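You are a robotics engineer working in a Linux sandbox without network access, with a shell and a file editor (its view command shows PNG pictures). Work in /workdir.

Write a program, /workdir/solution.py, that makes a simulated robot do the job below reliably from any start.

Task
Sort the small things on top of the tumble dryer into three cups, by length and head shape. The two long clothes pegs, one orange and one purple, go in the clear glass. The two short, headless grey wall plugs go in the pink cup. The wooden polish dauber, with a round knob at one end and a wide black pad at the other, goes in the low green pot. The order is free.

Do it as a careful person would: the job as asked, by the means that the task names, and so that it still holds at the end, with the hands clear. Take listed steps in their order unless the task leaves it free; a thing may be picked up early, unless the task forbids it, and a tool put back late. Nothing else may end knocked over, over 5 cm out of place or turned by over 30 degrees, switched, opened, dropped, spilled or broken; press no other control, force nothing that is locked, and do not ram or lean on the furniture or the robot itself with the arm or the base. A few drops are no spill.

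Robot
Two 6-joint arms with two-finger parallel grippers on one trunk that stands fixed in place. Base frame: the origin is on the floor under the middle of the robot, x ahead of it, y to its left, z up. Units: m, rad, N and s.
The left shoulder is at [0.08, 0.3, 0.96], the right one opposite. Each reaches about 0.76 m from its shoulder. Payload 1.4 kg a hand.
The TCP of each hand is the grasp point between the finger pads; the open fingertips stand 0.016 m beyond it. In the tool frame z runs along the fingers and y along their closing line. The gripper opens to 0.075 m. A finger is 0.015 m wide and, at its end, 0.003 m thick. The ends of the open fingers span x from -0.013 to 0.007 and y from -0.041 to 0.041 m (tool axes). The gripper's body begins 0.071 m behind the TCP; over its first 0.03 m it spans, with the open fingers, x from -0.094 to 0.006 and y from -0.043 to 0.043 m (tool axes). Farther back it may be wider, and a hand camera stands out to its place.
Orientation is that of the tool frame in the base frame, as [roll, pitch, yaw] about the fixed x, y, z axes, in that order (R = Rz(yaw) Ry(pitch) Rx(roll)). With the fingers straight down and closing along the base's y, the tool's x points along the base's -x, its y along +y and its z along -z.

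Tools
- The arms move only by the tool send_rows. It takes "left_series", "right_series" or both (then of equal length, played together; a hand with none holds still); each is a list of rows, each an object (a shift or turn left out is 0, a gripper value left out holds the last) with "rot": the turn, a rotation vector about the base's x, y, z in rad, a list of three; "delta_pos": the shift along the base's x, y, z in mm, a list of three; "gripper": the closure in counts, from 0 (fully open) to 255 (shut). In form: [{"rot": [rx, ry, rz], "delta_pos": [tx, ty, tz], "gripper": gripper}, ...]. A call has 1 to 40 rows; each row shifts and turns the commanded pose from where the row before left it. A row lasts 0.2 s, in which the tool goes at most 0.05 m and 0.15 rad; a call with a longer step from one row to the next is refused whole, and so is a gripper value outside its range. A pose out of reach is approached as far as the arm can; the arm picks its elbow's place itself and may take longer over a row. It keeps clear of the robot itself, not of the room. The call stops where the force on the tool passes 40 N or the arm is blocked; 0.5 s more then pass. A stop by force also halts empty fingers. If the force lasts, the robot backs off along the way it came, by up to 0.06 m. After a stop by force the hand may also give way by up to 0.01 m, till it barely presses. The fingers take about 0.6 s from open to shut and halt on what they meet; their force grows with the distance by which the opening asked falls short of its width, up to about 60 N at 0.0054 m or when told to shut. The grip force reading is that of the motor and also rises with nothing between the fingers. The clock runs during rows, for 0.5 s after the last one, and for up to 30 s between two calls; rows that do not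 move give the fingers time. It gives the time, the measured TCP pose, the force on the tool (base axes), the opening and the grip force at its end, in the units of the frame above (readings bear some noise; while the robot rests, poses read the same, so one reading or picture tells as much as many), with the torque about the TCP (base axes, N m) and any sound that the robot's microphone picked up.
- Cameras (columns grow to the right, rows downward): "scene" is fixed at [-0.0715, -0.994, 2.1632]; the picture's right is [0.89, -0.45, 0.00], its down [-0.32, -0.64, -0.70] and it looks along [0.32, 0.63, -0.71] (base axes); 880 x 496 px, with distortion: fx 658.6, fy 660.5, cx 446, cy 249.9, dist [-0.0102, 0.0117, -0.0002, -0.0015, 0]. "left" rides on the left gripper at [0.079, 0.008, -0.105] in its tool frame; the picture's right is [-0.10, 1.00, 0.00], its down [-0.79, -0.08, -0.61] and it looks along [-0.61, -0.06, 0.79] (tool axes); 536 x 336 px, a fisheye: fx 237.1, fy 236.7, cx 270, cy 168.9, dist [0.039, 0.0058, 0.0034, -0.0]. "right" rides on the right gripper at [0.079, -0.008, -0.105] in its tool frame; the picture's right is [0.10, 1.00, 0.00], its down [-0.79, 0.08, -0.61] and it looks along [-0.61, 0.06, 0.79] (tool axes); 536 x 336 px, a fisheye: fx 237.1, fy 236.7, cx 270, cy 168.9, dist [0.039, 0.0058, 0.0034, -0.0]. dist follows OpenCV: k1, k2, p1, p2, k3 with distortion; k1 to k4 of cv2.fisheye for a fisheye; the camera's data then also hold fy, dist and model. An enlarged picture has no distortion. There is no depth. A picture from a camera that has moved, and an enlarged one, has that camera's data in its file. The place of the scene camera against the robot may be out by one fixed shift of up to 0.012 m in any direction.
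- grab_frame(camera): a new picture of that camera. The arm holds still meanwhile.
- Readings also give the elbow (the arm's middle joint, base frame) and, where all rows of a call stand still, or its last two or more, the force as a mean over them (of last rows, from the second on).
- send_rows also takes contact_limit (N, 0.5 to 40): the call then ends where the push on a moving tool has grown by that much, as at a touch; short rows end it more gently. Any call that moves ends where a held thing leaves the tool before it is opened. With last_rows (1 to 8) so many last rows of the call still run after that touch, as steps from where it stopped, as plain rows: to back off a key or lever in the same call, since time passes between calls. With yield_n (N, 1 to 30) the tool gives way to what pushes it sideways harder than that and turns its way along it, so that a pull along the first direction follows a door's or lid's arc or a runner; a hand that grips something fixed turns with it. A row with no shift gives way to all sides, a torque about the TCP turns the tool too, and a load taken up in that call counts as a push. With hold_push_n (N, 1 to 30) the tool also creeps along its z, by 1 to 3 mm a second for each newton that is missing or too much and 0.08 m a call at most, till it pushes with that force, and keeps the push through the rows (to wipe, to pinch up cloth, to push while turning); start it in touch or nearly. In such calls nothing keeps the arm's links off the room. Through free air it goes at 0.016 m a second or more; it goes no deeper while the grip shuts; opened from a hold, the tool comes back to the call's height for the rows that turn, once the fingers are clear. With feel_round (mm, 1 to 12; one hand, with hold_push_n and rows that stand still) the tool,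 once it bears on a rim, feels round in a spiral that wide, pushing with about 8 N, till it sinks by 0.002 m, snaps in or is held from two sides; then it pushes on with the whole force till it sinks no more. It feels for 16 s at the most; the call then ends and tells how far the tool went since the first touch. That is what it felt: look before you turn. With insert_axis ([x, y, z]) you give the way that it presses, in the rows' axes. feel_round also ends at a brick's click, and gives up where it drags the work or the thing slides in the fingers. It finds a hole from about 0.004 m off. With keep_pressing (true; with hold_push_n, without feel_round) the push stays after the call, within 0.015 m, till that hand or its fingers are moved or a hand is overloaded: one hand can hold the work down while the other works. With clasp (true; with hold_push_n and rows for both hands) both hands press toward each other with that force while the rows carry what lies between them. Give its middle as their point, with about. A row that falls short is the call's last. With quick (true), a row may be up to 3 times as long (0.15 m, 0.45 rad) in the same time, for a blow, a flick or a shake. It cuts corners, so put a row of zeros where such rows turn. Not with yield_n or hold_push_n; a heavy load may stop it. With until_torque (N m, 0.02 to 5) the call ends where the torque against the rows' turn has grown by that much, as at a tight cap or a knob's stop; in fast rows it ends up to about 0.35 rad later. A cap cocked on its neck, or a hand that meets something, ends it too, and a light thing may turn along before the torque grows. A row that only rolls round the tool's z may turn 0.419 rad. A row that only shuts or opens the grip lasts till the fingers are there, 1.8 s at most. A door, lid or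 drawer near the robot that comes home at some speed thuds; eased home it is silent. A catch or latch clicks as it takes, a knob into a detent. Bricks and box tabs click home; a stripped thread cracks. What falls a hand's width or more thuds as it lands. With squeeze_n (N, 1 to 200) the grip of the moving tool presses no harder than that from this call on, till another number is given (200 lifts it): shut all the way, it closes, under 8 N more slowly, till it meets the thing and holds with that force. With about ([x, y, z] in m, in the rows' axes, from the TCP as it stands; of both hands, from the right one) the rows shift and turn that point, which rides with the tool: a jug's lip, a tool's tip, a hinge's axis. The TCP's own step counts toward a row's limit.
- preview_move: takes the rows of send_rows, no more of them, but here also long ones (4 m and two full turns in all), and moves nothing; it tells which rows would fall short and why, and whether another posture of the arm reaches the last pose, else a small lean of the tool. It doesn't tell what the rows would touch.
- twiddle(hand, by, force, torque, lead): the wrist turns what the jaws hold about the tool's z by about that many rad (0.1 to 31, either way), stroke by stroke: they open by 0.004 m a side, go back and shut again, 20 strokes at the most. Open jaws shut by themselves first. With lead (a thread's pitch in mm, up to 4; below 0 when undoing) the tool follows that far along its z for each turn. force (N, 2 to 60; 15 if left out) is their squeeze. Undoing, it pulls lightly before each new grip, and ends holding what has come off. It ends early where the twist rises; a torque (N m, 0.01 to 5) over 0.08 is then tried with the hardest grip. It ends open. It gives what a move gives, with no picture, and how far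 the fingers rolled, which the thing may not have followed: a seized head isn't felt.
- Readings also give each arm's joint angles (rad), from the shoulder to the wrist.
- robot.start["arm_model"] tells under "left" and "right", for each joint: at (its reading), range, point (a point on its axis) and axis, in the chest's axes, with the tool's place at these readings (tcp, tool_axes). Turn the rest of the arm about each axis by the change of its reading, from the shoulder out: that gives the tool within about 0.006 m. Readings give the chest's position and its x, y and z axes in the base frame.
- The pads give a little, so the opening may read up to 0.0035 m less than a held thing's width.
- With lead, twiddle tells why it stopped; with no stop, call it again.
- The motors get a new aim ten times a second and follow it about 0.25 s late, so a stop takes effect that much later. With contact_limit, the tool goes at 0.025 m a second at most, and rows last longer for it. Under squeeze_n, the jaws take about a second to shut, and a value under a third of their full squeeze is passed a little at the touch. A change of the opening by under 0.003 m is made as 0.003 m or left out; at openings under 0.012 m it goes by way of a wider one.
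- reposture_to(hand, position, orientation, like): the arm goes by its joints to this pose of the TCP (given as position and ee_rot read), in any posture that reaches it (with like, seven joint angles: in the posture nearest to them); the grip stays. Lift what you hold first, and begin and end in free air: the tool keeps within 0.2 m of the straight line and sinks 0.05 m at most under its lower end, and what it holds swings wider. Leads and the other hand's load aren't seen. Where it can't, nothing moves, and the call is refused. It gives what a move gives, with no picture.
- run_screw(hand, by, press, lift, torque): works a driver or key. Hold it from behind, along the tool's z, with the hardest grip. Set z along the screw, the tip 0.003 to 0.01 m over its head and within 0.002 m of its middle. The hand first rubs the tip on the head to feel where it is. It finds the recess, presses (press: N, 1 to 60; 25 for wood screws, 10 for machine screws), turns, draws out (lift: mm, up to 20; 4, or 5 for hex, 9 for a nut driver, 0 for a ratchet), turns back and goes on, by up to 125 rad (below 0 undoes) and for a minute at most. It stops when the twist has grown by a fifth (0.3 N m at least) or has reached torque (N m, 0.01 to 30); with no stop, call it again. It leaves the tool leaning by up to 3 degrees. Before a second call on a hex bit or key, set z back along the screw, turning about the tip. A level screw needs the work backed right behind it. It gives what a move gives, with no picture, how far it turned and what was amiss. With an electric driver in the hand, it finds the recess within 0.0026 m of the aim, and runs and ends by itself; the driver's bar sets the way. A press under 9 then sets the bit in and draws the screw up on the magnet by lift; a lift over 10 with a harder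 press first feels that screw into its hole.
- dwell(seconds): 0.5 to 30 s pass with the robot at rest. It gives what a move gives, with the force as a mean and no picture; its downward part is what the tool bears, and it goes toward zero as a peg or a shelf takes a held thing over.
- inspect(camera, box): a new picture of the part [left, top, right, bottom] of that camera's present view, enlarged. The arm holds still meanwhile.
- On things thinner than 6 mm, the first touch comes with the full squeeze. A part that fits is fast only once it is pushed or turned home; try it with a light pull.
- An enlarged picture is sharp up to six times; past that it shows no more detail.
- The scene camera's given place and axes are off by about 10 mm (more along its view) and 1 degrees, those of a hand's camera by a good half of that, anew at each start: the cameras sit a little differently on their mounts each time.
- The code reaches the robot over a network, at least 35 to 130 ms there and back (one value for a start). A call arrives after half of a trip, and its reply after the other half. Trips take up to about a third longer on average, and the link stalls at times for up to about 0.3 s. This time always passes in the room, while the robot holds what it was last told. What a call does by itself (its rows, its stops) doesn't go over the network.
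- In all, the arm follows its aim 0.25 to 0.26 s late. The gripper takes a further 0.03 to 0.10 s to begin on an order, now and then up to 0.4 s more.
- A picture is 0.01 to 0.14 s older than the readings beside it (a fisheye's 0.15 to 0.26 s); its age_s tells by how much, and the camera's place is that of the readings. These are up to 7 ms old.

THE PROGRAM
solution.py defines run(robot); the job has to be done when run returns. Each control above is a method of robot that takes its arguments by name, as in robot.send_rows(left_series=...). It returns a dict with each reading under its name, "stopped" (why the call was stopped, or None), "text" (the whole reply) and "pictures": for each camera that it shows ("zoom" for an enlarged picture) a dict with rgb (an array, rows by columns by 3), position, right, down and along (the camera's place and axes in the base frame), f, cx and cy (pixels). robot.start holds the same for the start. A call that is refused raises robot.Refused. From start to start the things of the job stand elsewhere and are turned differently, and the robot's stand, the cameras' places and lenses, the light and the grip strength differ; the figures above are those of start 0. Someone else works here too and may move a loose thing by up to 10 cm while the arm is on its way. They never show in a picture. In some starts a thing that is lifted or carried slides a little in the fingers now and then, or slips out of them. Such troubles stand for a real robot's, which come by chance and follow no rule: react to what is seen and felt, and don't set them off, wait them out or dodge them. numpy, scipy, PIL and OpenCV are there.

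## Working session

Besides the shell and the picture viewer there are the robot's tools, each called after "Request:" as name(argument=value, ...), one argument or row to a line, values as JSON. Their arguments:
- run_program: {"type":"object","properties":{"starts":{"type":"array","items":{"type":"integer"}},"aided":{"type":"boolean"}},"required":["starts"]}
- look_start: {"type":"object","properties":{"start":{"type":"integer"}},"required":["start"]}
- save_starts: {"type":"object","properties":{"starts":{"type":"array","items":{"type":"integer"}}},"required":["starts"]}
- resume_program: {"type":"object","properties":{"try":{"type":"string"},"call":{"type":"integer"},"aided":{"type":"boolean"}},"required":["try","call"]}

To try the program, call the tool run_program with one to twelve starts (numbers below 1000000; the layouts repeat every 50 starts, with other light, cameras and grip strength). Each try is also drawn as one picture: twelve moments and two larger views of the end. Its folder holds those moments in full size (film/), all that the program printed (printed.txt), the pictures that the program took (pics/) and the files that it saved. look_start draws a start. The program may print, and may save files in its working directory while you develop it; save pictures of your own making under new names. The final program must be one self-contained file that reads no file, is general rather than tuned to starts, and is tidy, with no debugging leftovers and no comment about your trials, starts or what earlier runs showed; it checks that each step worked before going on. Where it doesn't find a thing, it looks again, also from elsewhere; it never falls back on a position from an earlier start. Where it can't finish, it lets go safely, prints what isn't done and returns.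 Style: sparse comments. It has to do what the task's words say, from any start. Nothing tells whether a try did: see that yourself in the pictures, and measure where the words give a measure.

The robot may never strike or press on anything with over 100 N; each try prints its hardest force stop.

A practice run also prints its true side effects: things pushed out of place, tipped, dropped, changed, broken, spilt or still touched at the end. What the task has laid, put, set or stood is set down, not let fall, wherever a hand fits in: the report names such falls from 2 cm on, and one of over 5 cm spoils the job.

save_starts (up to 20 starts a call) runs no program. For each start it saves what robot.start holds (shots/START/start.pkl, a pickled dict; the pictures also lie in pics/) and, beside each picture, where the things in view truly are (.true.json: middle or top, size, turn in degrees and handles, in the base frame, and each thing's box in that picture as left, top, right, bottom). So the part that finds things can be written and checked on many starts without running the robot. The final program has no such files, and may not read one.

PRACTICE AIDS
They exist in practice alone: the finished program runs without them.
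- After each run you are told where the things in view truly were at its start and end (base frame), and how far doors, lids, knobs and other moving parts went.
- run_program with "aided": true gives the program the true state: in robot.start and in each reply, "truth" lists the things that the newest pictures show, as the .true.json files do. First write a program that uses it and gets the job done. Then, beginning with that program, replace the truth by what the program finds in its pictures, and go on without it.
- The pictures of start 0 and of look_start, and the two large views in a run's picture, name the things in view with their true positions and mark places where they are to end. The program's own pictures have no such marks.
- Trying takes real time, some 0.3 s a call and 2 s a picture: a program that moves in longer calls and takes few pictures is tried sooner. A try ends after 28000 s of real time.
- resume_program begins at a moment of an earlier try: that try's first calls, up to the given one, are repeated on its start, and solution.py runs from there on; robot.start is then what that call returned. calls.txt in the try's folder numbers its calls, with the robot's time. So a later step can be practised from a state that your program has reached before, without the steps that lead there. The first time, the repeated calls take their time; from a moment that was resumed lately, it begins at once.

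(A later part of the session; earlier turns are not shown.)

```bash
cd /workdir; ls; wc -l src/*.py; cat src/build.sh; cat src/a_base.py src/b_cal.py
```

```text
dev
pics
runs
shots
solution.py
src
start0
  111 src/a_base.py
  190 src/b_cal.py
  183 src/c_things.py
  231 src/d_arm.py
  295 src/e_job.py
   50 src/z_dev.py
 1060 total
#!/bin/bash
cd /workdir/src; cat a_base.py b_cal.py c_things.py d_arm.py e_job.py > /workdir/dev/final.py
cat /workdir/dev/final.py z_dev.py > /workdir/dev/devsol.py
if [ "$1" = final ]; then cp /workdir/dev/final.py /workdir/solution.py; else cp /workdir/dev/devsol.py /workdir/solution.py; fi
"""Sort the pegs, the wall plugs and the dauber on the dryer into their cups.

The hand cameras calibrate the arms and find each thing by its outline. Every grasp is planned
together with its release, and both are checked in a fresh picture just before they are made.
"""
import itertools
from dataclasses import dataclass

import cv2
import numpy as np
from scipy import sparse
from scipy.spatial.transform import Rotation

SIGN = {"left": 1, "right": -1}
UP = np.array([0.0, 0.0, 1.0])
TABLE = 0.85
SAFE = TABLE + 0.118
OPENING = 0.075


# ---------------------------------------------------------------- arm and hand

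# Joints: yaw, shoulder, elbow, wrist pitch, wrist yaw, roll.
BASE, SHOULDER, UPPER, FORE, LINK, KINK = np.array([0.06, 0.3, 0.96]), 0.02, 0.264, 0.2523, 0.074, 0.24
WRIST = np.array([-0.0436, 0.0, -0.1665])
DOWN = np.diag([-1.0, 1.0, -1.0])
LOW = np.array([-1.6, -1.45, 0.46, -1.49, -1.4, -2.01])
HIGH = np.array([1.6, 1.9, 2.95, 1.49, 1.4, 2.01])
FRICTION = np.radians([0.16, 0.68, 0.48, 0.38, 0.2, 0.25])
HOME = np.array([0.0, 0.465, 1.627, 1.047, 0.0, 0.0])
PARK = np.array([0.75, -0.05, 1.6, 1.2, 0.0, 0.0])
SURVEY = np.array([[-0.25, 0.19, 1.41, 1.35, -0.35, -0.1], [-0.09, 0.53, 1.21, 0.78, -0.43, -0.62],
                   [0.11, 0.38, 1.48, 0.97, -0.58, -1.68], [-0.51, 0.6, 1.11, 1.21, 0.55, 1.87],
                   [-0.74, 0.43, 1.32, 0.86, -0.23, 1.83]])
PARTS = np.array([[-0.2, 0.2], [0.0, 0.22], [0.08, 0.08], [-0.08, 0.05], [-0.22, 0.03]])
# Finger sections along the tool's z: z, x of the back edge, thickness.
FINGER = np.array([[16, -7, 2.5], [4, -15, 4.5], [-10, -27, 7.5], [-19, -35, 10.5],
                   [-40, -55, 18.5], [-49, -70, 22], [-55, -93, 25], [-70, -93, 26]]) / 1000
FRONT = 0.0065
TIP = np.array([FRONT, 0.0, 0.015])


def turn(axis, angle):
    angle = np.asarray(angle, float)
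    i, j = (axis + 1) % 3, (axis + 2) % 3
    R = np.zeros(angle.shape + (3, 3))
    R[..., axis, axis] = 1
    R[..., i, i] = R[..., j, j] = np.cos(angle)
    R[..., j, i] = np.sin(angle)
    R[..., i, j] = -np.sin(angle)
    return R


def spin(v):
    return Rotation.from_rotvec(v).as_matrix()


def unit(v):
    return v / (np.linalg.norm(v, axis=-1, keepdims=True) + 1e-12)


def grid(*axes):
    return np.stack(np.meshgrid(*axes, indexing="ij"), -1).reshape(-1, len(axes))


def placed(points, p, R):
    return points @ np.swapaxes(R, -1, -2) + p[..., None, :]


def aim(yaw, tilt, side=0.0, roll=0.0):
    return turn(2, yaw) @ turn(1, -np.asarray(tilt)) @ turn(0, side) @ DOWN @ turn(2, roll)


def forward(side, q):
    yaw, a, b, c, s, roll = np.moveaxis(q, -1, 0)
    tilt = np.pi - a - b - c
    r = SHOULDER + UPPER * np.sin(a) + FORE * np.sin(a + b - KINK) + LINK * np.sin(tilt)
    z = UPPER * np.cos(a) + FORE * np.cos(a + b - KINK) - LINK * np.cos(tilt)
    R = aim(yaw, tilt, s, roll)
    return BASE * [1, SIGN[side], 1] + np.stack([r * np.cos(yaw), r * np.sin(yaw), z], -1) - R @ WRIST, R


def inverse(side, p, R):
    w = p + R @ WRIST - BASE * [1, SIGN[side], 1]
    yaw = np.arctan2(w[..., 1], w[..., 0])
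    A = turn(2, -yaw) @ R
    s = np.arcsin(np.clip(A[..., 1, 2], -1, 1))
    tilt = np.arctan2(A[..., 0, 2], -A[..., 2, 2])
    roll = np.arctan2(A[..., 1, 0], A[..., 1, 1])
    r = np.hypot(w[..., 0], w[..., 1]) - SHOULDER - LINK * np.sin(tilt)
    z = w[..., 2] + LINK * np.cos(tilt)
    bend = np.arccos(np.clip((r * r + z * z - UPPER ** 2 - FORE ** 2) / (2 * UPPER * FORE), -1, 1))
    a = np.arctan2(r, z) - np.arctan2(FORE * np.sin(bend), UPPER + FORE * np.cos(bend))
    return np.stack([yaw, a, bend + KINK, np.pi - a - bend - KINK - tilt, s, roll], -1)


def pose_of(reply, side):
    return np.array(reply[side + "_position"]), Rotation.from_euler("xyz", reply[side + "_ee_rot"]).as_matrix()


def hand_pieces(width):
    """Convex pieces of the fingers and the gripper's body, as points on their edges."""
    pieces = [np.vstack([grid([back, FRONT], sign * (width / 2 + np.array([0, thick])), [z]) for z, back, thick in np.linspace(a, b, 3)])
              for sign in (1, -1) for a, b in zip(FINGER, FINGER[1:])]
    return pieces + [grid(np.linspace(-0.094, FRONT, 4), np.linspace(-0.044, 0.044, 5), [-0.063, -0.09]),
                     grid([-0.07, -0.014], [-0.03, 0, 0.03], [-0.12, -0.15])]


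def hand_points(width):
    camera = grid([0.074, 0.1], [-0.012, 0.012], [-0.128, -0.102]), grid([0.02, 0.04, 0.06], [-0.008, 0.008], [-0.13, -0.114])
    return np.unique(np.vstack([*hand_pieces(width), *camera]), axis=0)


# ---------------------------------------------------------------- pictures and calibration

# Per arm: six joint offsets, six sags, the camera's shift and turn on its mount, the shift of the whole arm.
ARM_SPREAD = np.r_[np.radians([0.6, 0.5, 0.6, 2.5, 2.5, 2.0, 0.01, 0.5, 0.5, 1.5, 1.5, 0.01]),
                   [0.005] * 3, np.radians([0.4] * 3), 0.003, 0.003, 0.006]
VIEW_SPREAD = np.r_[[0.0005] * 3, np.radians([0.1] * 3)]
# Middle hue and least saturation.
HUES = {"purple": (268, 0.28), "pink": (335, 0.16), "warm": (28, 0.28), "green": (118, 0.26), "teal": (176, 0.35)}


def joint_error(q, params):
    """True joint angles less the read ones."""
    yaw, a, b, c, s, roll = np.moveaxis(q, -1, 0)
    tilt = np.pi - a - b - c
    hand = 0.2 * np.sin(tilt)
    fore = hand + FORE * np.sin(a + b - KINK)
    across = 0.05 * np.tanh(8 * s * np.cos(tilt)) + 0.1 * s * np.cos(tilt)
    load = np.stack([0 * yaw, fore + UPPER * np.sin(a), fore, hand, across, 0 * yaw], -1)
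    return params[..., :6] + params[..., 6:12] * load


def arm_shift(side, params):
    """Joint errors turn the hand, but in the middle of the work space they hardly shift it."""
    return params[..., 18:] + forward(side, HOME)[0] - forward(side, HOME + joint_error(HOME, params))[0]


def true_pose(side, q, params):
    p, R = forward(side, q + joint_error(q, params))
    return p + arm_shift(side, params), R


class View:
    """A hand camera's picture, with the place of the camera as calibrated."""

    def __init__(self, picture, side, reply, params, load=None):
        self.side, self.rgb, self.lens = side, np.ascontiguousarray(picture["rgb"]), picture["dist"]
        self.focal, self.middle = np.array([picture["f"], picture["fy"]]), np.array([picture["cx"], picture["cy"]])
        p, R = pose_of(reply, side)
        self.q, self.width, self.load = inverse(side, p, R), reply[side + "_width"], load
        u, _, v = np.linalg.svd(np.array([picture["right"], picture["down"], picture["along"]]).T)
        self.mount = R.T @ (picture["position"] - p), R.T @ u @ v
        self.own = np.zeros(6)
        self.place(params)
        self.develop(params)

    def in_tool(self, params):
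        return self.mount[0] + params[..., 12:15], spin(params[..., 15:18]) @ self.mount[1]

    def camera(self, params):
        (p, R), (at, axes) = true_pose(self.side, self.q, params), self.in_tool(params)
        return p + np.einsum("...ij,...j->...i", R, at) + self.own[:3], spin(self.own[3:]) @ R @ axes

    def place(self, params):
        self.at, self.axes = self.camera(params)

    def bend(self, t):
        return 1 + t * t * np.polyval(self.lens[::-1], t * t)

    def pixels(self, d):
        r = np.hypot(d[..., :1], d[..., 1:2]) + 1e-12
        t = np.minimum(np.arctan2(r, d[..., 2:]), 1.5)
        return d[..., :2] / r * t * self.bend(t) * self.focal + self.middle

    def project(self, points):
        return self.pixels((points - self.at) @ self.axes)

    def project_tool(self, points, params):
        at, axes = self.in_tool(params)
        return self.pixels(np.einsum("...i,...ij->...j", points - at, axes))

    def rays(self, uv):
        xy = (uv - self.middle) / self.focal
        t = r = np.hypot(xy[:, :1], xy[:, 1:]) + 1e-12
        for _ in range(10):
            t = r / self.bend(t)
        return np.c_[xy / r * np.sin(t), np.cos(t)]

    def hull(self, uv):
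        return cv2.fillConvexPoly(np.zeros(self.rgb.shape[:2], np.uint8), cv2.convexHull(uv.round().astype(np.int32)), 1)

    def develop(self, params):
        """Mask the hand and the lens's dark corners; make masks of hue, against the top's grey, and log brightness."""
        v, u = np.indices(self.rgb.shape[:2])
        free = (np.hypot(u - self.middle[0], v - self.middle[1]) < 0.49 * u.shape[1]).astype(np.uint8)
        for piece in hand_pieces(self.width) + ([] if self.load is None else [self.load]):
            free &= 1 - self.hull(self.project_tool(piece, params))
        self.free = cv2.erode(free, cv2.getStructuringElement(cv2.MORPH_ELLIPSE, (9, 9)))
        uv = self.project(grid(np.arange(0.42, 0.8, 0.01), np.arange(-0.24, 0.25, 0.01), [TABLE]))
        u, v = uv[((uv >= 0) & (uv < free.shape[::-1])).all(1)].astype(int).T
        grey = self.rgb[v, u][self.free[v, u] > 0] + 1.0
        grey = grey[grey.min(1) > 0.6 * grey.max(1)]
        cast = np.median(grey / grey.mean(1, keepdims=True), 0) if len(grey) > 20 else np.array([1.06, 1.01, 0.93])
        hue, saturation, value = cv2.split(cv2.cvtColor((self.rgb / cast).astype(np.float32), cv2.COLOR_RGB2HSV))
        saturation *= value / (value + 12)
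        self.cues = {name: np.clip((28 - np.abs((hue - middle + 180) % 360 - 180)) / 8, 0, 1)
                     * np.clip((saturation - least) / 0.16 + 0.5, 0, 1) for name, (middle, least) in HUES.items()}
        self.coloured = cv2.dilate((sum(self.cues.values()) > 0.5).astype(np.uint8), np.ones((5, 5)))
        self.cues["label"] = self.cues["teal"] + self.cues["warm"]
        self.cues["grey"] = self.cues["plain"] = np.log(self.rgb.mean(2, dtype=np.float32) + 10)


def miss_of(at_a, a, at_b, b, kind, level):
    """The angle by which two lines of sight miss each other: anywhere (kind 0), or along x or y (1, 2) at a level."""
    na, nb = np.cross(at_b - at_a, a), np.cross(at_b - at_a, b)
    skew = np.sum(na * b, 1) / np.sqrt(np.sum(na * na + nb * nb, 1) + 1e-12)
    fa, fb = (np.minimum(d[:, 2:], -0.05) for d in (a, b))
    ra, rb = (level - at_a[:, 2:]) / fa, (level - at_b[:, 2:]) / fb
    gap = (at_a + ra * a - at_b - rb * b) / np.hypot(ra / fa, rb / fb)
    return np.choose(kind, [skew, gap[:, 0], gap[:, 1]])


class Calibration:
    """Finds the arms' joint errors and camera mounts from what their pictures have in common."""

    def __init__(self):
        self.params = {side: np.zeros(len(ARM_SPREAD)) for side in SIGN}
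        self.views, self.pairs, self.tips = [], [], {}
        self.sift = cv2.SIFT_create(contrastThreshold=0.012, enable_precise_upscale=True)

    def add(self, view):
        mask = cv2.erode(view.free, np.ones((13, 13)))
        keys, marks = self.sift.detectAndCompute(cv2.cvtColor(view.rgb, cv2.COLOR_RGB2GRAY), mask)
        view.keys = view.rays(np.array([k.pt for k in keys]).reshape(-1, 2))
        view.marks = np.sqrt(marks / marks.sum(1, keepdims=True)) if len(keys) > 20 else None
        for k, other in enumerate(self.views):
            if view.marks is not None and other.marks is not None and np.linalg.norm(view.at - other.at) > 0.02:
                like = view.marks @ other.marks.T
                best, top = like.argmax(1), np.partition(like, -2, axis=1)[:, -2:]
                good = np.nonzero((1 - top[:, 1] < 0.6 * (1 - top[:, 0])) & (like.argmax(0)[best] == np.arange(len(best))))[0]
                good = good[::len(good) // 60 + 1]
                self.link(len(self.views), k, 0, 0, view.keys[good], other.keys[best[good]])
        self.views.append(view)

    def link(self, i, j, kind, level, a, b):
        self.pairs.append(np.c_[np.tile([i, j, kind, level], (len(a), 1)), a, b])

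    def add_sightings(self, seen):
        """One point of known height, as each of several views places it."""
        rays = [(self.views.index(v), unit((p - v.at) @ v.axes)[None], p[2]) for v, p in seen]
        for (i, a, level), (j, b, _) in itertools.combinations(rays, 2):
            for kind in (1, 2):
                self.link(i, j, kind, level, a, b)

    def add_tip(self, views):
        """The shut fingers are what stays dark in all pictures of one hand."""
        grey = np.sort([v.rgb.mean(2) for v in views], 0)[-2]
        left, top = views[0].project_tool(TIP, self.params[views[0].side]).astype(int) - 30
        patch = grey[top:top + 60, left:left + 60]
        parts = cv2.connectedComponents((patch < (np.median(patch[:10]) + patch[-1].min()) / 2).astype(np.uint8))[1]
        v, u = np.nonzero(parts == parts[-1, patch[-1].argmin()])
        if 0 < v.min() < 50:
            self.tips[views[0].side] = views[0], np.array([left + u[v < v.min() + 4].mean(), top + v.min()])

    def solve(self, gates):
        pairs, n, m = np.vstack(self.pairs), len(self.views), len(ARM_SPREAD)
        (i, j, kind), level = pairs[:, :3].astype(int).T, pairs[:, 3:4]
        own = {side: slice(m * k, m * k + m) for k, side in enumerate(SIGN)}
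        spread = np.r_[ARM_SPREAD, ARM_SPREAD, np.tile(VIEW_SPREAD, n)]
        x = np.concatenate([self.params[side] for side in SIGN] + [v.own for v in self.views])
        for gate in gates:
            chain = np.zeros((n, 6, len(x)))
            for k, v in enumerate(self.views):
                at, axes = v.camera(self.params[v.side] + 1e-5 * np.eye(m))
                w = axes @ v.axes.T
                chain[k, :, own[v.side]] = np.c_[at - v.at, w[:, 2, 1], w[:, 0, 2], w[:, 1, 0]].T * 1e5
                chain[k, :, 2 * m + 6 * k:2 * m + 6 * k + 6] = np.eye(6)
            chain = chain.reshape(6 * n, -1)
            at, axes = np.array([v.at for v in self.views]), np.array([v.axes for v in self.views])
            sight = [at[i], np.einsum("nij,nj->ni", axes[i], pairs[:, 4:7]), at[j], np.einsum("nij,nj->ni", axes[j], pairs[:, 7:])]
            miss = miss_of(*sight, kind, level)
            slope = [miss_of(*sight[:k], s + (np.cross(e, s) if k % 2 else e), *sight[k + 1:], kind, level) - miss
                     for k, s in enumerate(sight) for e in 1e-6 * np.eye(3)]
            scale = np.where(kind, max(gate, 0.006), gate)
            weight = 1 / (1 + (miss / scale) ** 2) / (1.5 * scale)
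            columns = np.c_[6 * i[:, None] + np.arange(6), 6 * j[:, None] + np.arange(6)]
            J = sparse.csr_matrix(((1e6 * weight * slope).T.ravel(), columns.ravel(), 12 * np.arange(len(miss) + 1)), (len(miss), 6 * n))
            normal = chain.T @ (J.T @ J) @ chain + np.diag(spread ** -2.0)
            pull = chain.T @ (J.T @ (miss * weight)) + x / spread ** 2
            for side, (v, uv) in self.tips.items():
                here = v.project_tool(TIP, self.params[side])
                J = (v.project_tool(TIP, self.params[side] + 1e-5 * np.eye(m)) - here) * 1e5
                normal[own[side], own[side]] += J @ J.T
                pull[own[side]] += J @ (here - uv)
            x = x - np.linalg.solve(normal, pull)
            self.params = dict(zip(SIGN, x[:2 * m].reshape(2, m)))
            for v, slack in zip(self.views, x[2 * m:].reshape(n, 6)):
                v.own = slack
                v.place(self.params[v.side])
```

```bash
cd /workdir; cat src/c_things.py src/d_arm.py
```

```text
# ---------------------------------------------------------------- the things and how they are found

# Cues whose edges count either way round, with the slope at which an edge begins to count.
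GREYS = {"grey": 0.04, "plain": 0.02}
HALF_TOP = 0.299


def ring(z, radius, count=36):
    normals = np.exp(2j * np.pi * np.arange(count) / count)
    return z / 1000, radius * normals, normals, np.ones(count)


def lines(z, *parts):
    """Straight edges (from, to, weight) in mm, with what they bound on their left; a weight below 0 asks for no edge."""
    points, normals, weights = [], [], []
    for a, b, weight in parts:
        count = int(np.clip(abs(b - a) / 4, 2, 10))
        points += list(a + (b - a) * (np.arange(count) + 0.5) / count)
        normals += [-1j * (b - a) / abs(b - a)] * count
        weights += [weight] * count
    return z / 1000, np.array(points), np.array(normals), np.array(weights)


def outline(z, profile, closed=True):
    """The outline of a shape given by its half widths along its length."""
    corners = [complex(u, w) for u, w in profile[::-1]] + [complex(u, -w) for u, w in profile]
    return lines(z, *[(corners[k - 1], corners[k], 1) for k in range(0 if closed else 1, len(corners))])


def rod(profile, height):
    """Points on a round thing that lies along x."""
    angles = np.arange(8) * np.pi / 4
    return np.array([(u, r * np.cos(a), height + r * np.sin(a)) for u, r in profile for a in angles]) / 1000


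@dataclass(eq=False)
class Kind:
    cue: str
    layers: list            # outlines at one or more heights
    yaws: tuple             # range of turns to search
    solid: tuple            # half length, half width, radius round them, height
    least: float = 0.25     # score of a true match
    hollow: tuple = None    # of a cup: inner radius below and above, height of the floor and of the rim
    body: np.ndarray = None
    grips: tuple = ()       # place along the thing, direction of its long part, opening to let go, cost
    widths: tuple = None    # opening to take it, least and most while held
    hang: tuple = None      # best tilt from grasp to release, and its tolerance


ROUND, ANY, FACING = (0, 0.1), (0, 2 * np.pi), (-0.34, 0.35)
PEG_SHAPE, PLUG_SHAPE = [(-36, 11), (36, 5.5)], [(u, 4) for u in (-18, -6, 6, 18)]
DAUBER_SHAPE = [(-42, 17), (-26, 18), (-18, 18), (-8, 8), (18, 8), (24, 11), (32, 13), (39, 11), (43, 6)]
PEG = dict(layers=[outline(z, PEG_SHAPE) for z in (1, 11)], yaws=ANY, solid=(0.036, 0.01, 0, 0.011), least=0.3,
           body=np.vstack([grid([u], [-w, w], [0, 11]) for u, w in np.linspace(*PEG_SHAPE, 8)]) / 1000,
           grips=((0.022, np.pi, 0.026, 0), (-0.014, 0, 0.03, 1.0)), widths=(0.044, 0.006, 0.026), hang=(1.0, 0.5))
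KINDS = {
    "glass": Kind("grey", [ring(92, 36.5), ring(92, 39)], ROUND, (0, 0, 0.04, 0.092), 0.28, (0.032, 0.036, 0.012, 0.092)),
    "pink cup": Kind("pink", [ring(0, 28), ring(60, 33)], ROUND, (0, 0, 0.034, 0.06), 0.22, (0.027, 0.0315, 0.004, 0.06)),
    "green pot": Kind("green", [ring(0, 28), ring(35, 29.5)], ROUND, (0, 0, 0.03, 0.09), 0.22, (0.0265, 0.0275, 0.004, 0.035)),
    "powder box": Kind("label", [outline(1, [(-40, 86), (0, 86)], False)], FACING, (0.04, 0.088, 0, 0.23), 0.15),
    "jug": Kind("green", [outline(8, [(-45, 70), (0, 70)], False)], FACING, (0.03, 0.06, 0.018, 0.27), 0.15),
    "salt": Kind("grey", [outline(60, [(-48, 28), (48, 28)]), outline(1, [(-48, 29), (-8, 29)], False)], FACING,
                 (0.05, 0.03, 0, 0.06), 0.18),
    "dauber": Kind("warm", [ring(17, 18), ring(79, 12)], ROUND, (0, 0, 0.018, 0.085), 0.28,
                   body=rod(DAUBER_SHAPE, 0)[:, ::-1] + 0.042 * UP,
                   grips=((0, 0, 0.05, 0),), widths=(0.058, 0.018, 0.031), hang=(0, 0.42)),
    "fallen dauber": Kind("warm", [outline(16, DAUBER_SHAPE[1:])], ANY, (0.042, 0.017, 0, 0.036), 0.35,
                          body=rod(DAUBER_SHAPE, 17), grips=((0.031, np.pi, 0.046, 0),),
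                          widths=(0.056, 0.013, 0.031), hang=(1.57, 0.55)),
    "orange peg": Kind("warm", **PEG),
    "purple peg": Kind("purple", **PEG),
    "plug": Kind("plain", [lines(4, *[(-16 + w, 16 + w, 1) for w in (-3.5j, 0, 3.5j)], *[(u - 4j, u + 4j, 3) for u in (-18, 18)],
                                 *[(u + w, u + 10 + w, -1.5) for u in (-33, 23) for w in (-3.5j, 0, 3.5j)],
                                 *[(-12 + w, 12 + w, -1) for w in (-14j, 14j)])],
                 (0, np.pi), (0.018, 0.004, 0, 0.008), 0.2, body=rod(PLUG_SHAPE, 4),
                 grips=((0.006, np.pi, 0.018, 0), (-0.006, 0, 0.018, 0)), widths=(0.034, 0.003, 0.012), hang=(0.7, 1.2)),
}
GOALS = {"dauber": "green pot", "orange peg": "glass", "purple peg": "glass", "plug": "pink cup"}


@dataclass(eq=False)
class Thing:
    name: str
    kind: Kind
    pose: np.ndarray = None     # x, y and turn; None while its place is unknown
    done: bool = False
    tries: int = 0

    def frame(self):
        return np.r_[self.pose[:2], TABLE], turn(2, self.pose[2])


@dataclass
class Match:
    pose: np.ndarray
    score: float
    share: float    # how much of the outline is in view


def edge_field(views, cue, z, corner, size):
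    """Direction of the edges that the views agree on at a level, in millimetre cells, and how well each cell is seen."""
    cells = np.asarray(size) // 8
    nodes = grid(*[corner[k] + (8 * np.arange(-1, cells[k] + 1) + 3.5) / 1000 for k in (0, 1)], [z]).reshape(*cells + 2, 3)

    def fine(a):
        return cv2.resize(a.astype(np.float32), None, fx=8, fy=8)[8:-8, 8:-8]

    total, seen = np.zeros(8 * cells, np.complex64), np.zeros(8 * cells, np.float32)
    for v in views:
        uv, reach = fine(v.project(nodes)), np.linalg.norm(nodes - v.at, axis=-1)
        sharpness = np.clip(v.focal[0] ** 2 * (v.at[2] - z - 0.01) / reach ** 3 / 1e6, 0, 1)
        weight = fine(sharpness) * cv2.erode(cv2.remap(v.free, uv, None, cv2.INTER_NEAREST), np.ones((5, 5)))
        image = cv2.GaussianBlur(cv2.remap(v.cues[cue], uv, None, cv2.INTER_LINEAR), None, 0.8 if cue in GREYS else 1.2)
        if cue == "plain":
            image -= cv2.GaussianBlur(image, None, 4)
        slope = (cv2.Sobel(image, -1, 0, 1) + 1j * cv2.Sobel(image, -1, 1, 0)) / 8
        slope /= np.sqrt(slope.real ** 2 + slope.imag ** 2 + GREYS.get(cue, 0.1) ** 2)
        if cue == "plain":
            slope *= cv2.erode(1 - cv2.remap(v.coloured, uv, None, cv2.INTER_NEAREST), np.ones((3, 3)))
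        total += weight * (slope * slope if cue in GREYS else -slope)
        seen += weight
    total /= seen + 0.05
    return cv2.GaussianBlur(total.real, None, 1) + 1j * cv2.GaussianBlur(total.imag, None, 1), seen / (seen + 0.05)


def scores(kind, views, middle, span, yaws, step):
    """Score of an outline for each turn and each place within span of middle; also the places and the share in view."""
    order, count = 2 if kind.cue in GREYS else 1, np.full(2, 2 * int(span * 1000 / step) + 1)
    margin = int(max(np.abs(layer[1]).max() for layer in kind.layers)) + 4
    first = middle[:2] - (count - 1) / 2000 * step
    score, share = np.zeros((len(yaws), *count), np.float32), np.zeros(count, np.float32)
    for z, points, normals, weights in kind.layers:
        field, seen = edge_field(views, kind.cue, TABLE + z, first - margin / 1000, count * step + 2 * margin + 8)
        weights = (weights / weights[weights > 0].sum() / len(kind.layers)).astype(np.float32)
        for k, yaw in enumerate(yaws):
            for p, n, w in zip(points * np.exp(1j * yaw), normals * np.exp(1j * yaw), weights):
                i, j = margin + round(p.real), margin + round(p.imag)
                cut = np.s_[i:i + count[0] * step:step, j:j + count[1] * step:step]
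                score[k] += w * ((field[cut] * np.complex64(n.conjugate() ** order)).real if w > 0 else np.abs(field[cut]))
                share += seen[cut] * (max(w, 0) / len(yaws))
    return score, first + np.moveaxis(np.indices(count), 0, -1) * step / 1000, share


def refine(kind, views, pose, span):
    yaws = pose[2] + (np.zeros(1) if kind.yaws == ROUND else np.linspace(-0.2, 0.2, 11))
    score, places, share = scores(kind, views, pose, span, yaws, 1)
    k, i, j = np.unravel_index(score.argmax(), score.shape)
    return Match(np.r_[places[i, j], yaws[k]], score[k, i, j], share[i, j])


def search(kind, views, middle, span, count=3):
    """The best matches within span of middle, the best first."""
    yaws = np.arange(*kind.yaws, 0.17)
    score, places, _ = scores(kind, views, middle, span, yaws, 3)
    found = []
    for _ in range(count):
        k, i, j = np.unravel_index(score.argmax(), score.shape)
        found.append(refine(kind, views, np.r_[places[i, j], yaws[k]], 0.005))
        score[:, np.linalg.norm(places - places[i, j], axis=-1) < 0.02] = -1
    return sorted(found, key=lambda m: -m.score)


def colour_inside(thing, cup, views):
    """How well the views agree that some spot in a cup has the thing's colour."""
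    across = np.arange(-0.028, 0.03, 0.004)
    spots = grid(across, across, np.arange(0.02, 0.08, 0.004))
    spots = spots[np.hypot(spots[:, 0], spots[:, 1]) < cup.kind.hollow[0]] + cup.frame()[0]
    votes, seen = 0, 1
    for v in views:
        uv = v.project(spots)[None].astype(np.float32)
        free = cv2.remap(v.free, uv, None, cv2.INTER_NEAREST)
        votes, seen = votes + free * cv2.remap(v.cues[thing.kind.cue], uv, None, cv2.INTER_LINEAR), seen + free
    return np.max(votes / seen)


def find_top(views):
    """The middle of the dryer's top, from its front and side edges."""
    field, width = edge_field(views, "grey", TABLE, (0.2, -0.48), (560, 960))[0].real, round(2000 * HALF_TOP)
    front = field[:260, 280:680].mean(1).argmax()
    across = -field[front + 20:].mean(0)
    return np.array([0.2 + front / 1000, -0.48 + (across[:-width] + across[width:]).argmax() / 1000]) + HALF_TOP


# ---------------------------------------------------------------- moving

class Trouble(Exception):
    """A step did not work out; the job looks round and goes on."""


def clearance(points, things):
    """The least distance of each set of points from these things; small flat ones count as a little farther."""
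    least = np.full(points.shape[:-2], np.inf)
    flat, height = (points[..., 0] + 1j * points[..., 1]).astype(np.complex64), (points[..., 2] - TABLE).astype(np.float32)
    for thing in things:
        a, b, radius, top = thing.kind.solid
        d = (flat - np.complex64(complex(*thing.pose[:2]))) * np.complex64(np.exp(-1j * thing.pose[2]))
        beside = np.hypot(np.maximum(np.abs(d.real) - a, 0), np.maximum(np.abs(d.imag) - b, 0)) - radius
        gap = np.hypot(np.maximum(beside, 0), np.maximum(height - top, 0))
        least = np.minimum(least, gap.min(-1) + (0.006 if top < 0.02 else 0))
    return least


def crowding(gap, wanted=0.022):
    return np.where(gap < 0.0065, 1000, 6 * np.maximum(1 - gap / wanted, 0) ** 2)


class Arm:
    def __init__(self, job, side):
        self.job, self.side = job, side
        self.sent, self.slip = self.q, np.zeros(6)

    @property
    def q(self):
        return inverse(self.side, *pose_of(self.job.reply, self.side))

    @property
    def width(self):
        return self.job.reply[self.side + "_width"]

    @property
    def load(self):
        return self.job.held.load if self.job.held and self.job.held.arm is self else None

    @property
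    def params(self):
        return self.job.calibration.params[self.side]

    def mirrored(self, q):
        return q * [SIGN[self.side], 1, 1, 1, SIGN[self.side], SIGN[self.side]]

    def pose(self, q=None):
        return true_pose(self.side, self.q if q is None else q, self.params)

    def joints(self, p, R):
        """The readings at which the hand truly has this pose, and by how much they pass the joints' limits."""
        true = inverse(self.side, p - arm_shift(self.side, self.params), R)
        q = true - joint_error(true - joint_error(true, self.params), self.params)
        return q, np.maximum(np.maximum(LOW - np.minimum(q, true), np.maximum(q, true) - HIGH), 0).sum(-1)

    def points(self):
        return np.vstack([hand_points(self.width)] + ([] if self.load is None else [self.load]))

    def send(self, rows, **options):
        for k in range(0, len(rows), 40):
            self.job.reply = self.job.robot.send_rows(**{self.side + "_series": rows[k:k + 40]}, **options)
            if self.job.reply["stopped"]:
                self.sent, self.slip = self.q, np.zeros(6)
                raise Trouble(self.job.reply["stopped"])

    def grip(self, width):
        if abs(width - self.width) > 0.002:
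            self.send([{"gripper": int(np.clip(round(255 * (1 - width / OPENING)), 0, 255))}], squeeze_n=SQUEEZE)

    def follow(self, path, step=0.035):
        """Move along a path of joint readings. The order leads each joint by its friction; other lag fades on the way."""
        def steps(q):
            p, R = forward(self.side, q)
            return np.diff(p, axis=0), Rotation.from_matrix(R[1:] @ R[:-1].transpose(0, 2, 1)).as_rotvec()

        path = np.vstack([self.q, path])
        path = np.vstack([np.linspace(a, b, 4, endpoint=False) for a, b in zip(path, path[1:])] + [path[-1]])
        slips = np.array(list(itertools.accumulate(np.diff(path, axis=0), lambda s, dq: np.clip(s + dq / 0.003, -1, 1), initial=self.slip)))
        way = np.r_[0, np.cumsum(np.linalg.norm(steps(path)[0], axis=1))][:, None]
        # A share of the other lag is put down to not knowing just where the order stands.
        lag = 0.8 * (self.sent - path[0] - FRICTION * self.slip)
        orders = path + FRICTION * slips + lag * np.exp(-way / 0.02)
        shift, spun = (np.linalg.norm(s, axis=1) for s in steps(orders))
        time = np.r_[0, np.cumsum(np.maximum(shift / step, spun / (3.8 * step)) + 1e-9)]
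        marks = np.linspace(0, time[-1], int(time[-1]) + 2)
        rows = [{"delta_pos": (1000 * a).tolist(), "rot": b.tolist()}
                for a, b in zip(*steps(np.column_stack([np.interp(marks, time, joint) for joint in orders.T])))]
        self.sent, self.slip = orders[-1], slips[-1]
        self.send(rows + [{}])

    def line(self, p, R, step=0.012, tries=1):
        """Go straight to a pose, and with more tries make up for what is left."""
        for k in range(tries):
            here, axes = self.pose()
            if k and np.linalg.norm((p - here) * [1, 1, 0.5]) < 0.0018:
                break
            t = np.linspace(0, 1, int(np.linalg.norm(p - here) / 0.01) + 2)[1:, None]
            q = self.joints(here + t * (p - here), spin(t * Rotation.from_matrix(R @ axes.T).as_rotvec()) @ axes)[0]
            self.follow(np.clip(q, LOW - 0.02, HIGH + 0.02), step)

    def upward(self, p, R):
        """The path straight up from a pose till all is above the cups; the hand tilts outward where the arm needs it."""
        points, path, extra = self.points(), [], 0.0
        across = turn(2, inverse(self.side, p, R)[0])[:, 1]
        for height in np.arange(0, 0.25, 0.008):
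            extras = extra + np.arange(0, 0.3, 0.01)
            axes = spin(-extras[:, None] * across) @ R
            q, excess = self.joints(p + height * UP, axes)
            k = excess.argmin()
            extra = extras[k]
            path.append(np.clip(q[k], LOW, HIGH))
            if placed(points, *self.pose(path[-1]))[:, 2].min() > SAFE:
                break

    def travel(self, goal):
        """Rise, then go to these joint readings on a bow that keeps off things and keeps a load over the top."""
        rise = self.upward(*self.pose())
        t = np.linspace(0, 1, 25)[:, None]
        bows = grid([0, -0.2, 0.2], [0, -0.08, -0.16, -0.3, -0.5, 0.2], [0, 0.25, 0.5, 0.8, -0.25], [0, -0.25], [0], [0])
        points, best = self.points()[::3], (np.inf, None)
        for bow in sorted(bows, key=np.linalg.norm):
            if np.linalg.norm(bow) > best[0]:
                break
            path = np.clip(rise[-1] + t * (goal - rise[-1]) + np.sin(np.pi * t) * bow, LOW, HIGH)
            p, R = self.pose(path)
            cloud = placed(points, p, R)
            low = cloud[..., 2].min(-1)
            cost = np.linalg.norm(bow) + 100 * max(min(SAFE - 0.004, low[0], low[-1]) - 0.002 - low.min(), 0)
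            cost += np.mean(crowding(clearance(cloud, self.job.obstacles()), 0.03))
            if self.load is not None:
                cost += self.job.exposure(placed(self.load, p, R).mean(1)) + 5 * np.mean(np.maximum(low - SAFE, 0))
            if cost < best[0]:
                best = cost, path
        if len(rise) > 2:
            self.follow(rise[1:], 0.02)
        if np.abs(goal - self.q).max() > 0.03:
            self.follow(best[1][1:], 0.038 if self.load is None else 0.028)


# ---------------------------------------------------------------- planning

SQUEEZE = 20
EMPTY = 0.003
HOVER = 0.03
KNOB = 0.074


@dataclass
class Step:
    """A pose of the hand against a thing, to be reached straight down from rise above it."""
    cost: float
    p: np.ndarray
    R: np.ndarray
    rise: float

    def at(self, thing):
        origin, axes = thing.frame()
        return origin + axes @ self.p, axes @ self.R


@dataclass
class Plan:
    thing: Thing
    arm: Arm
    grasp: Step
    load: np.ndarray    # the thing's points in the tool frame
    tilt: float
    grip: tuple
    release: Step = None


def cheapest(arm, thing, steps, points, obstacles, limit=100):
    """Of these steps (costs, places, axes, rises), the cheapest that the arm reaches with the hand clear."""
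    cost, p, R, rise = steps
    origin, axes = thing.frame()
    at, turned = origin + p @ axes.T, axes @ R
    q, excess = arm.joints(at, turned)
    excess += arm.joints(at + rise[:, None] * UP, turned)[1]
    cost = np.where(excess > 0, np.inf, cost + 0.4 * q[:, 4] ** 2 + 0.08 * q[:, 5] ** 2 + 3 * np.maximum(0.7 - q[:, 2], 0))
    best = None
    for k in np.argsort(cost)[:60]:
        if cost[k] >= limit:
            break
        cloud = placed(points, at[k] + np.linspace(0, 0.09, 4)[:, None] * UP, turned[k])
        body = cloud[0, points[:, 2] < -0.06, 2].min() - TABLE
        total = cost[k] + crowding(min(clearance(cloud, obstacles).min(), body))
        if total < limit:
            best, limit = Step(total, p[k], R[k], rise[k]), total
    return best


def grasp_steps(kind, grip, tilt):
    """Poses that take a thing at this grip and tilt; the first lies square to it."""
    place, way, _, cost = grip
    if kind.yaws == ROUND:
        R = aim(np.arange(0, 2 * np.pi, 0.1), tilt)
        p, cost = KNOB * UP - R @ [-0.003, 0, 0.005], np.full(len(R), 0.5 * tilt ** 2)
    else:
        skew, side = grid([0, 0.15, -0.15, 0.3, -0.3, 0.45, -0.45, 0.6, -0.6], [0, 0.08, -0.08, 0.16, -0.16]).T
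        R = aim(way + np.pi + skew, tilt, side)
        p = [place, 0, 0] - R @ [0, 0, 0.012]
        p[:, 2] = -(R[:, 2] @ grid([FINGER[0, 1], FRONT], [-kind.widths[0] / 2, kind.widths[0] / 2], [FINGER[0, 0]]).T).min(1)
        cost = cost + 8 * skew ** 2 + 60 * side ** 2 + 1.5 * tilt ** 2
    return cost, p, R, np.full(len(R), HOVER)


def release_steps(plan, cup, filled):
    """Poses that hold the load as deep in a cup as the hand can go, for each tilt and from each side."""
    (below, above, floor, top), outside, margin = cup.kind.hollow, cup.kind.solid[2], 0.005
    kind, floor = plan.thing.kind, floor + filled
    tilts = np.arange(-0.3, 1.4, 0.06)
    tilts = tilts[np.abs(tilts - plan.tilt - kind.hang[0]) <= kind.hang[1]]
    cloud = placed(np.vstack([plan.load, hand_points(plan.grip[2])]), np.zeros(3), aim(0, tilts))
    load = cloud[:, :len(plan.load)]
    shifts = np.linspace(-0.022, 0.022, 23) - load[..., 0].mean(1, keepdims=True)
    radius = np.hypot(cloud[:, None, :, 0] + shifts[..., None], cloud[:, None, :, 1])
    ground = np.interp(radius, [below - margin, above - margin, above - margin + 1e-4, outside + margin, outside + margin + 1e-4],
                       [floor, top, top + margin, top + margin, margin])
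    height = (ground - cloud[:, None, :, 2]).max(-1)
    foot = height + load[..., 2].min(1, keepdims=True)
    widest = np.where((cloud[:, None, :, 2] + height[..., None] < top) & (radius < outside), radius, 0).max(-1)
    cost = 70 * (foot - floor) + 40 * widest + np.where(foot > top - 0.012, np.inf, 0)
    best = np.arange(len(tilts)), cost.argmin(1)
    cost = cost[best] + 1.5 * ((tilts - plan.tilt - kind.hang[0]) / kind.hang[1]) ** 2 + 2 * np.maximum(tilts - 0.9, 0)
    yaws = np.arange(-1.6, 1.6, 0.08)[:, None]
    p = np.stack([shifts[best] * np.cos(yaws), shifts[best] * np.sin(yaws), height[best] + 0 * yaws], -1)
    return (cost + 0 * yaws).ravel(), p.reshape(-1, 3), aim(yaws, tilts).reshape(-1, 3, 3), (top + 0.014 - foot[best] + 0 * yaws).ravel()
```

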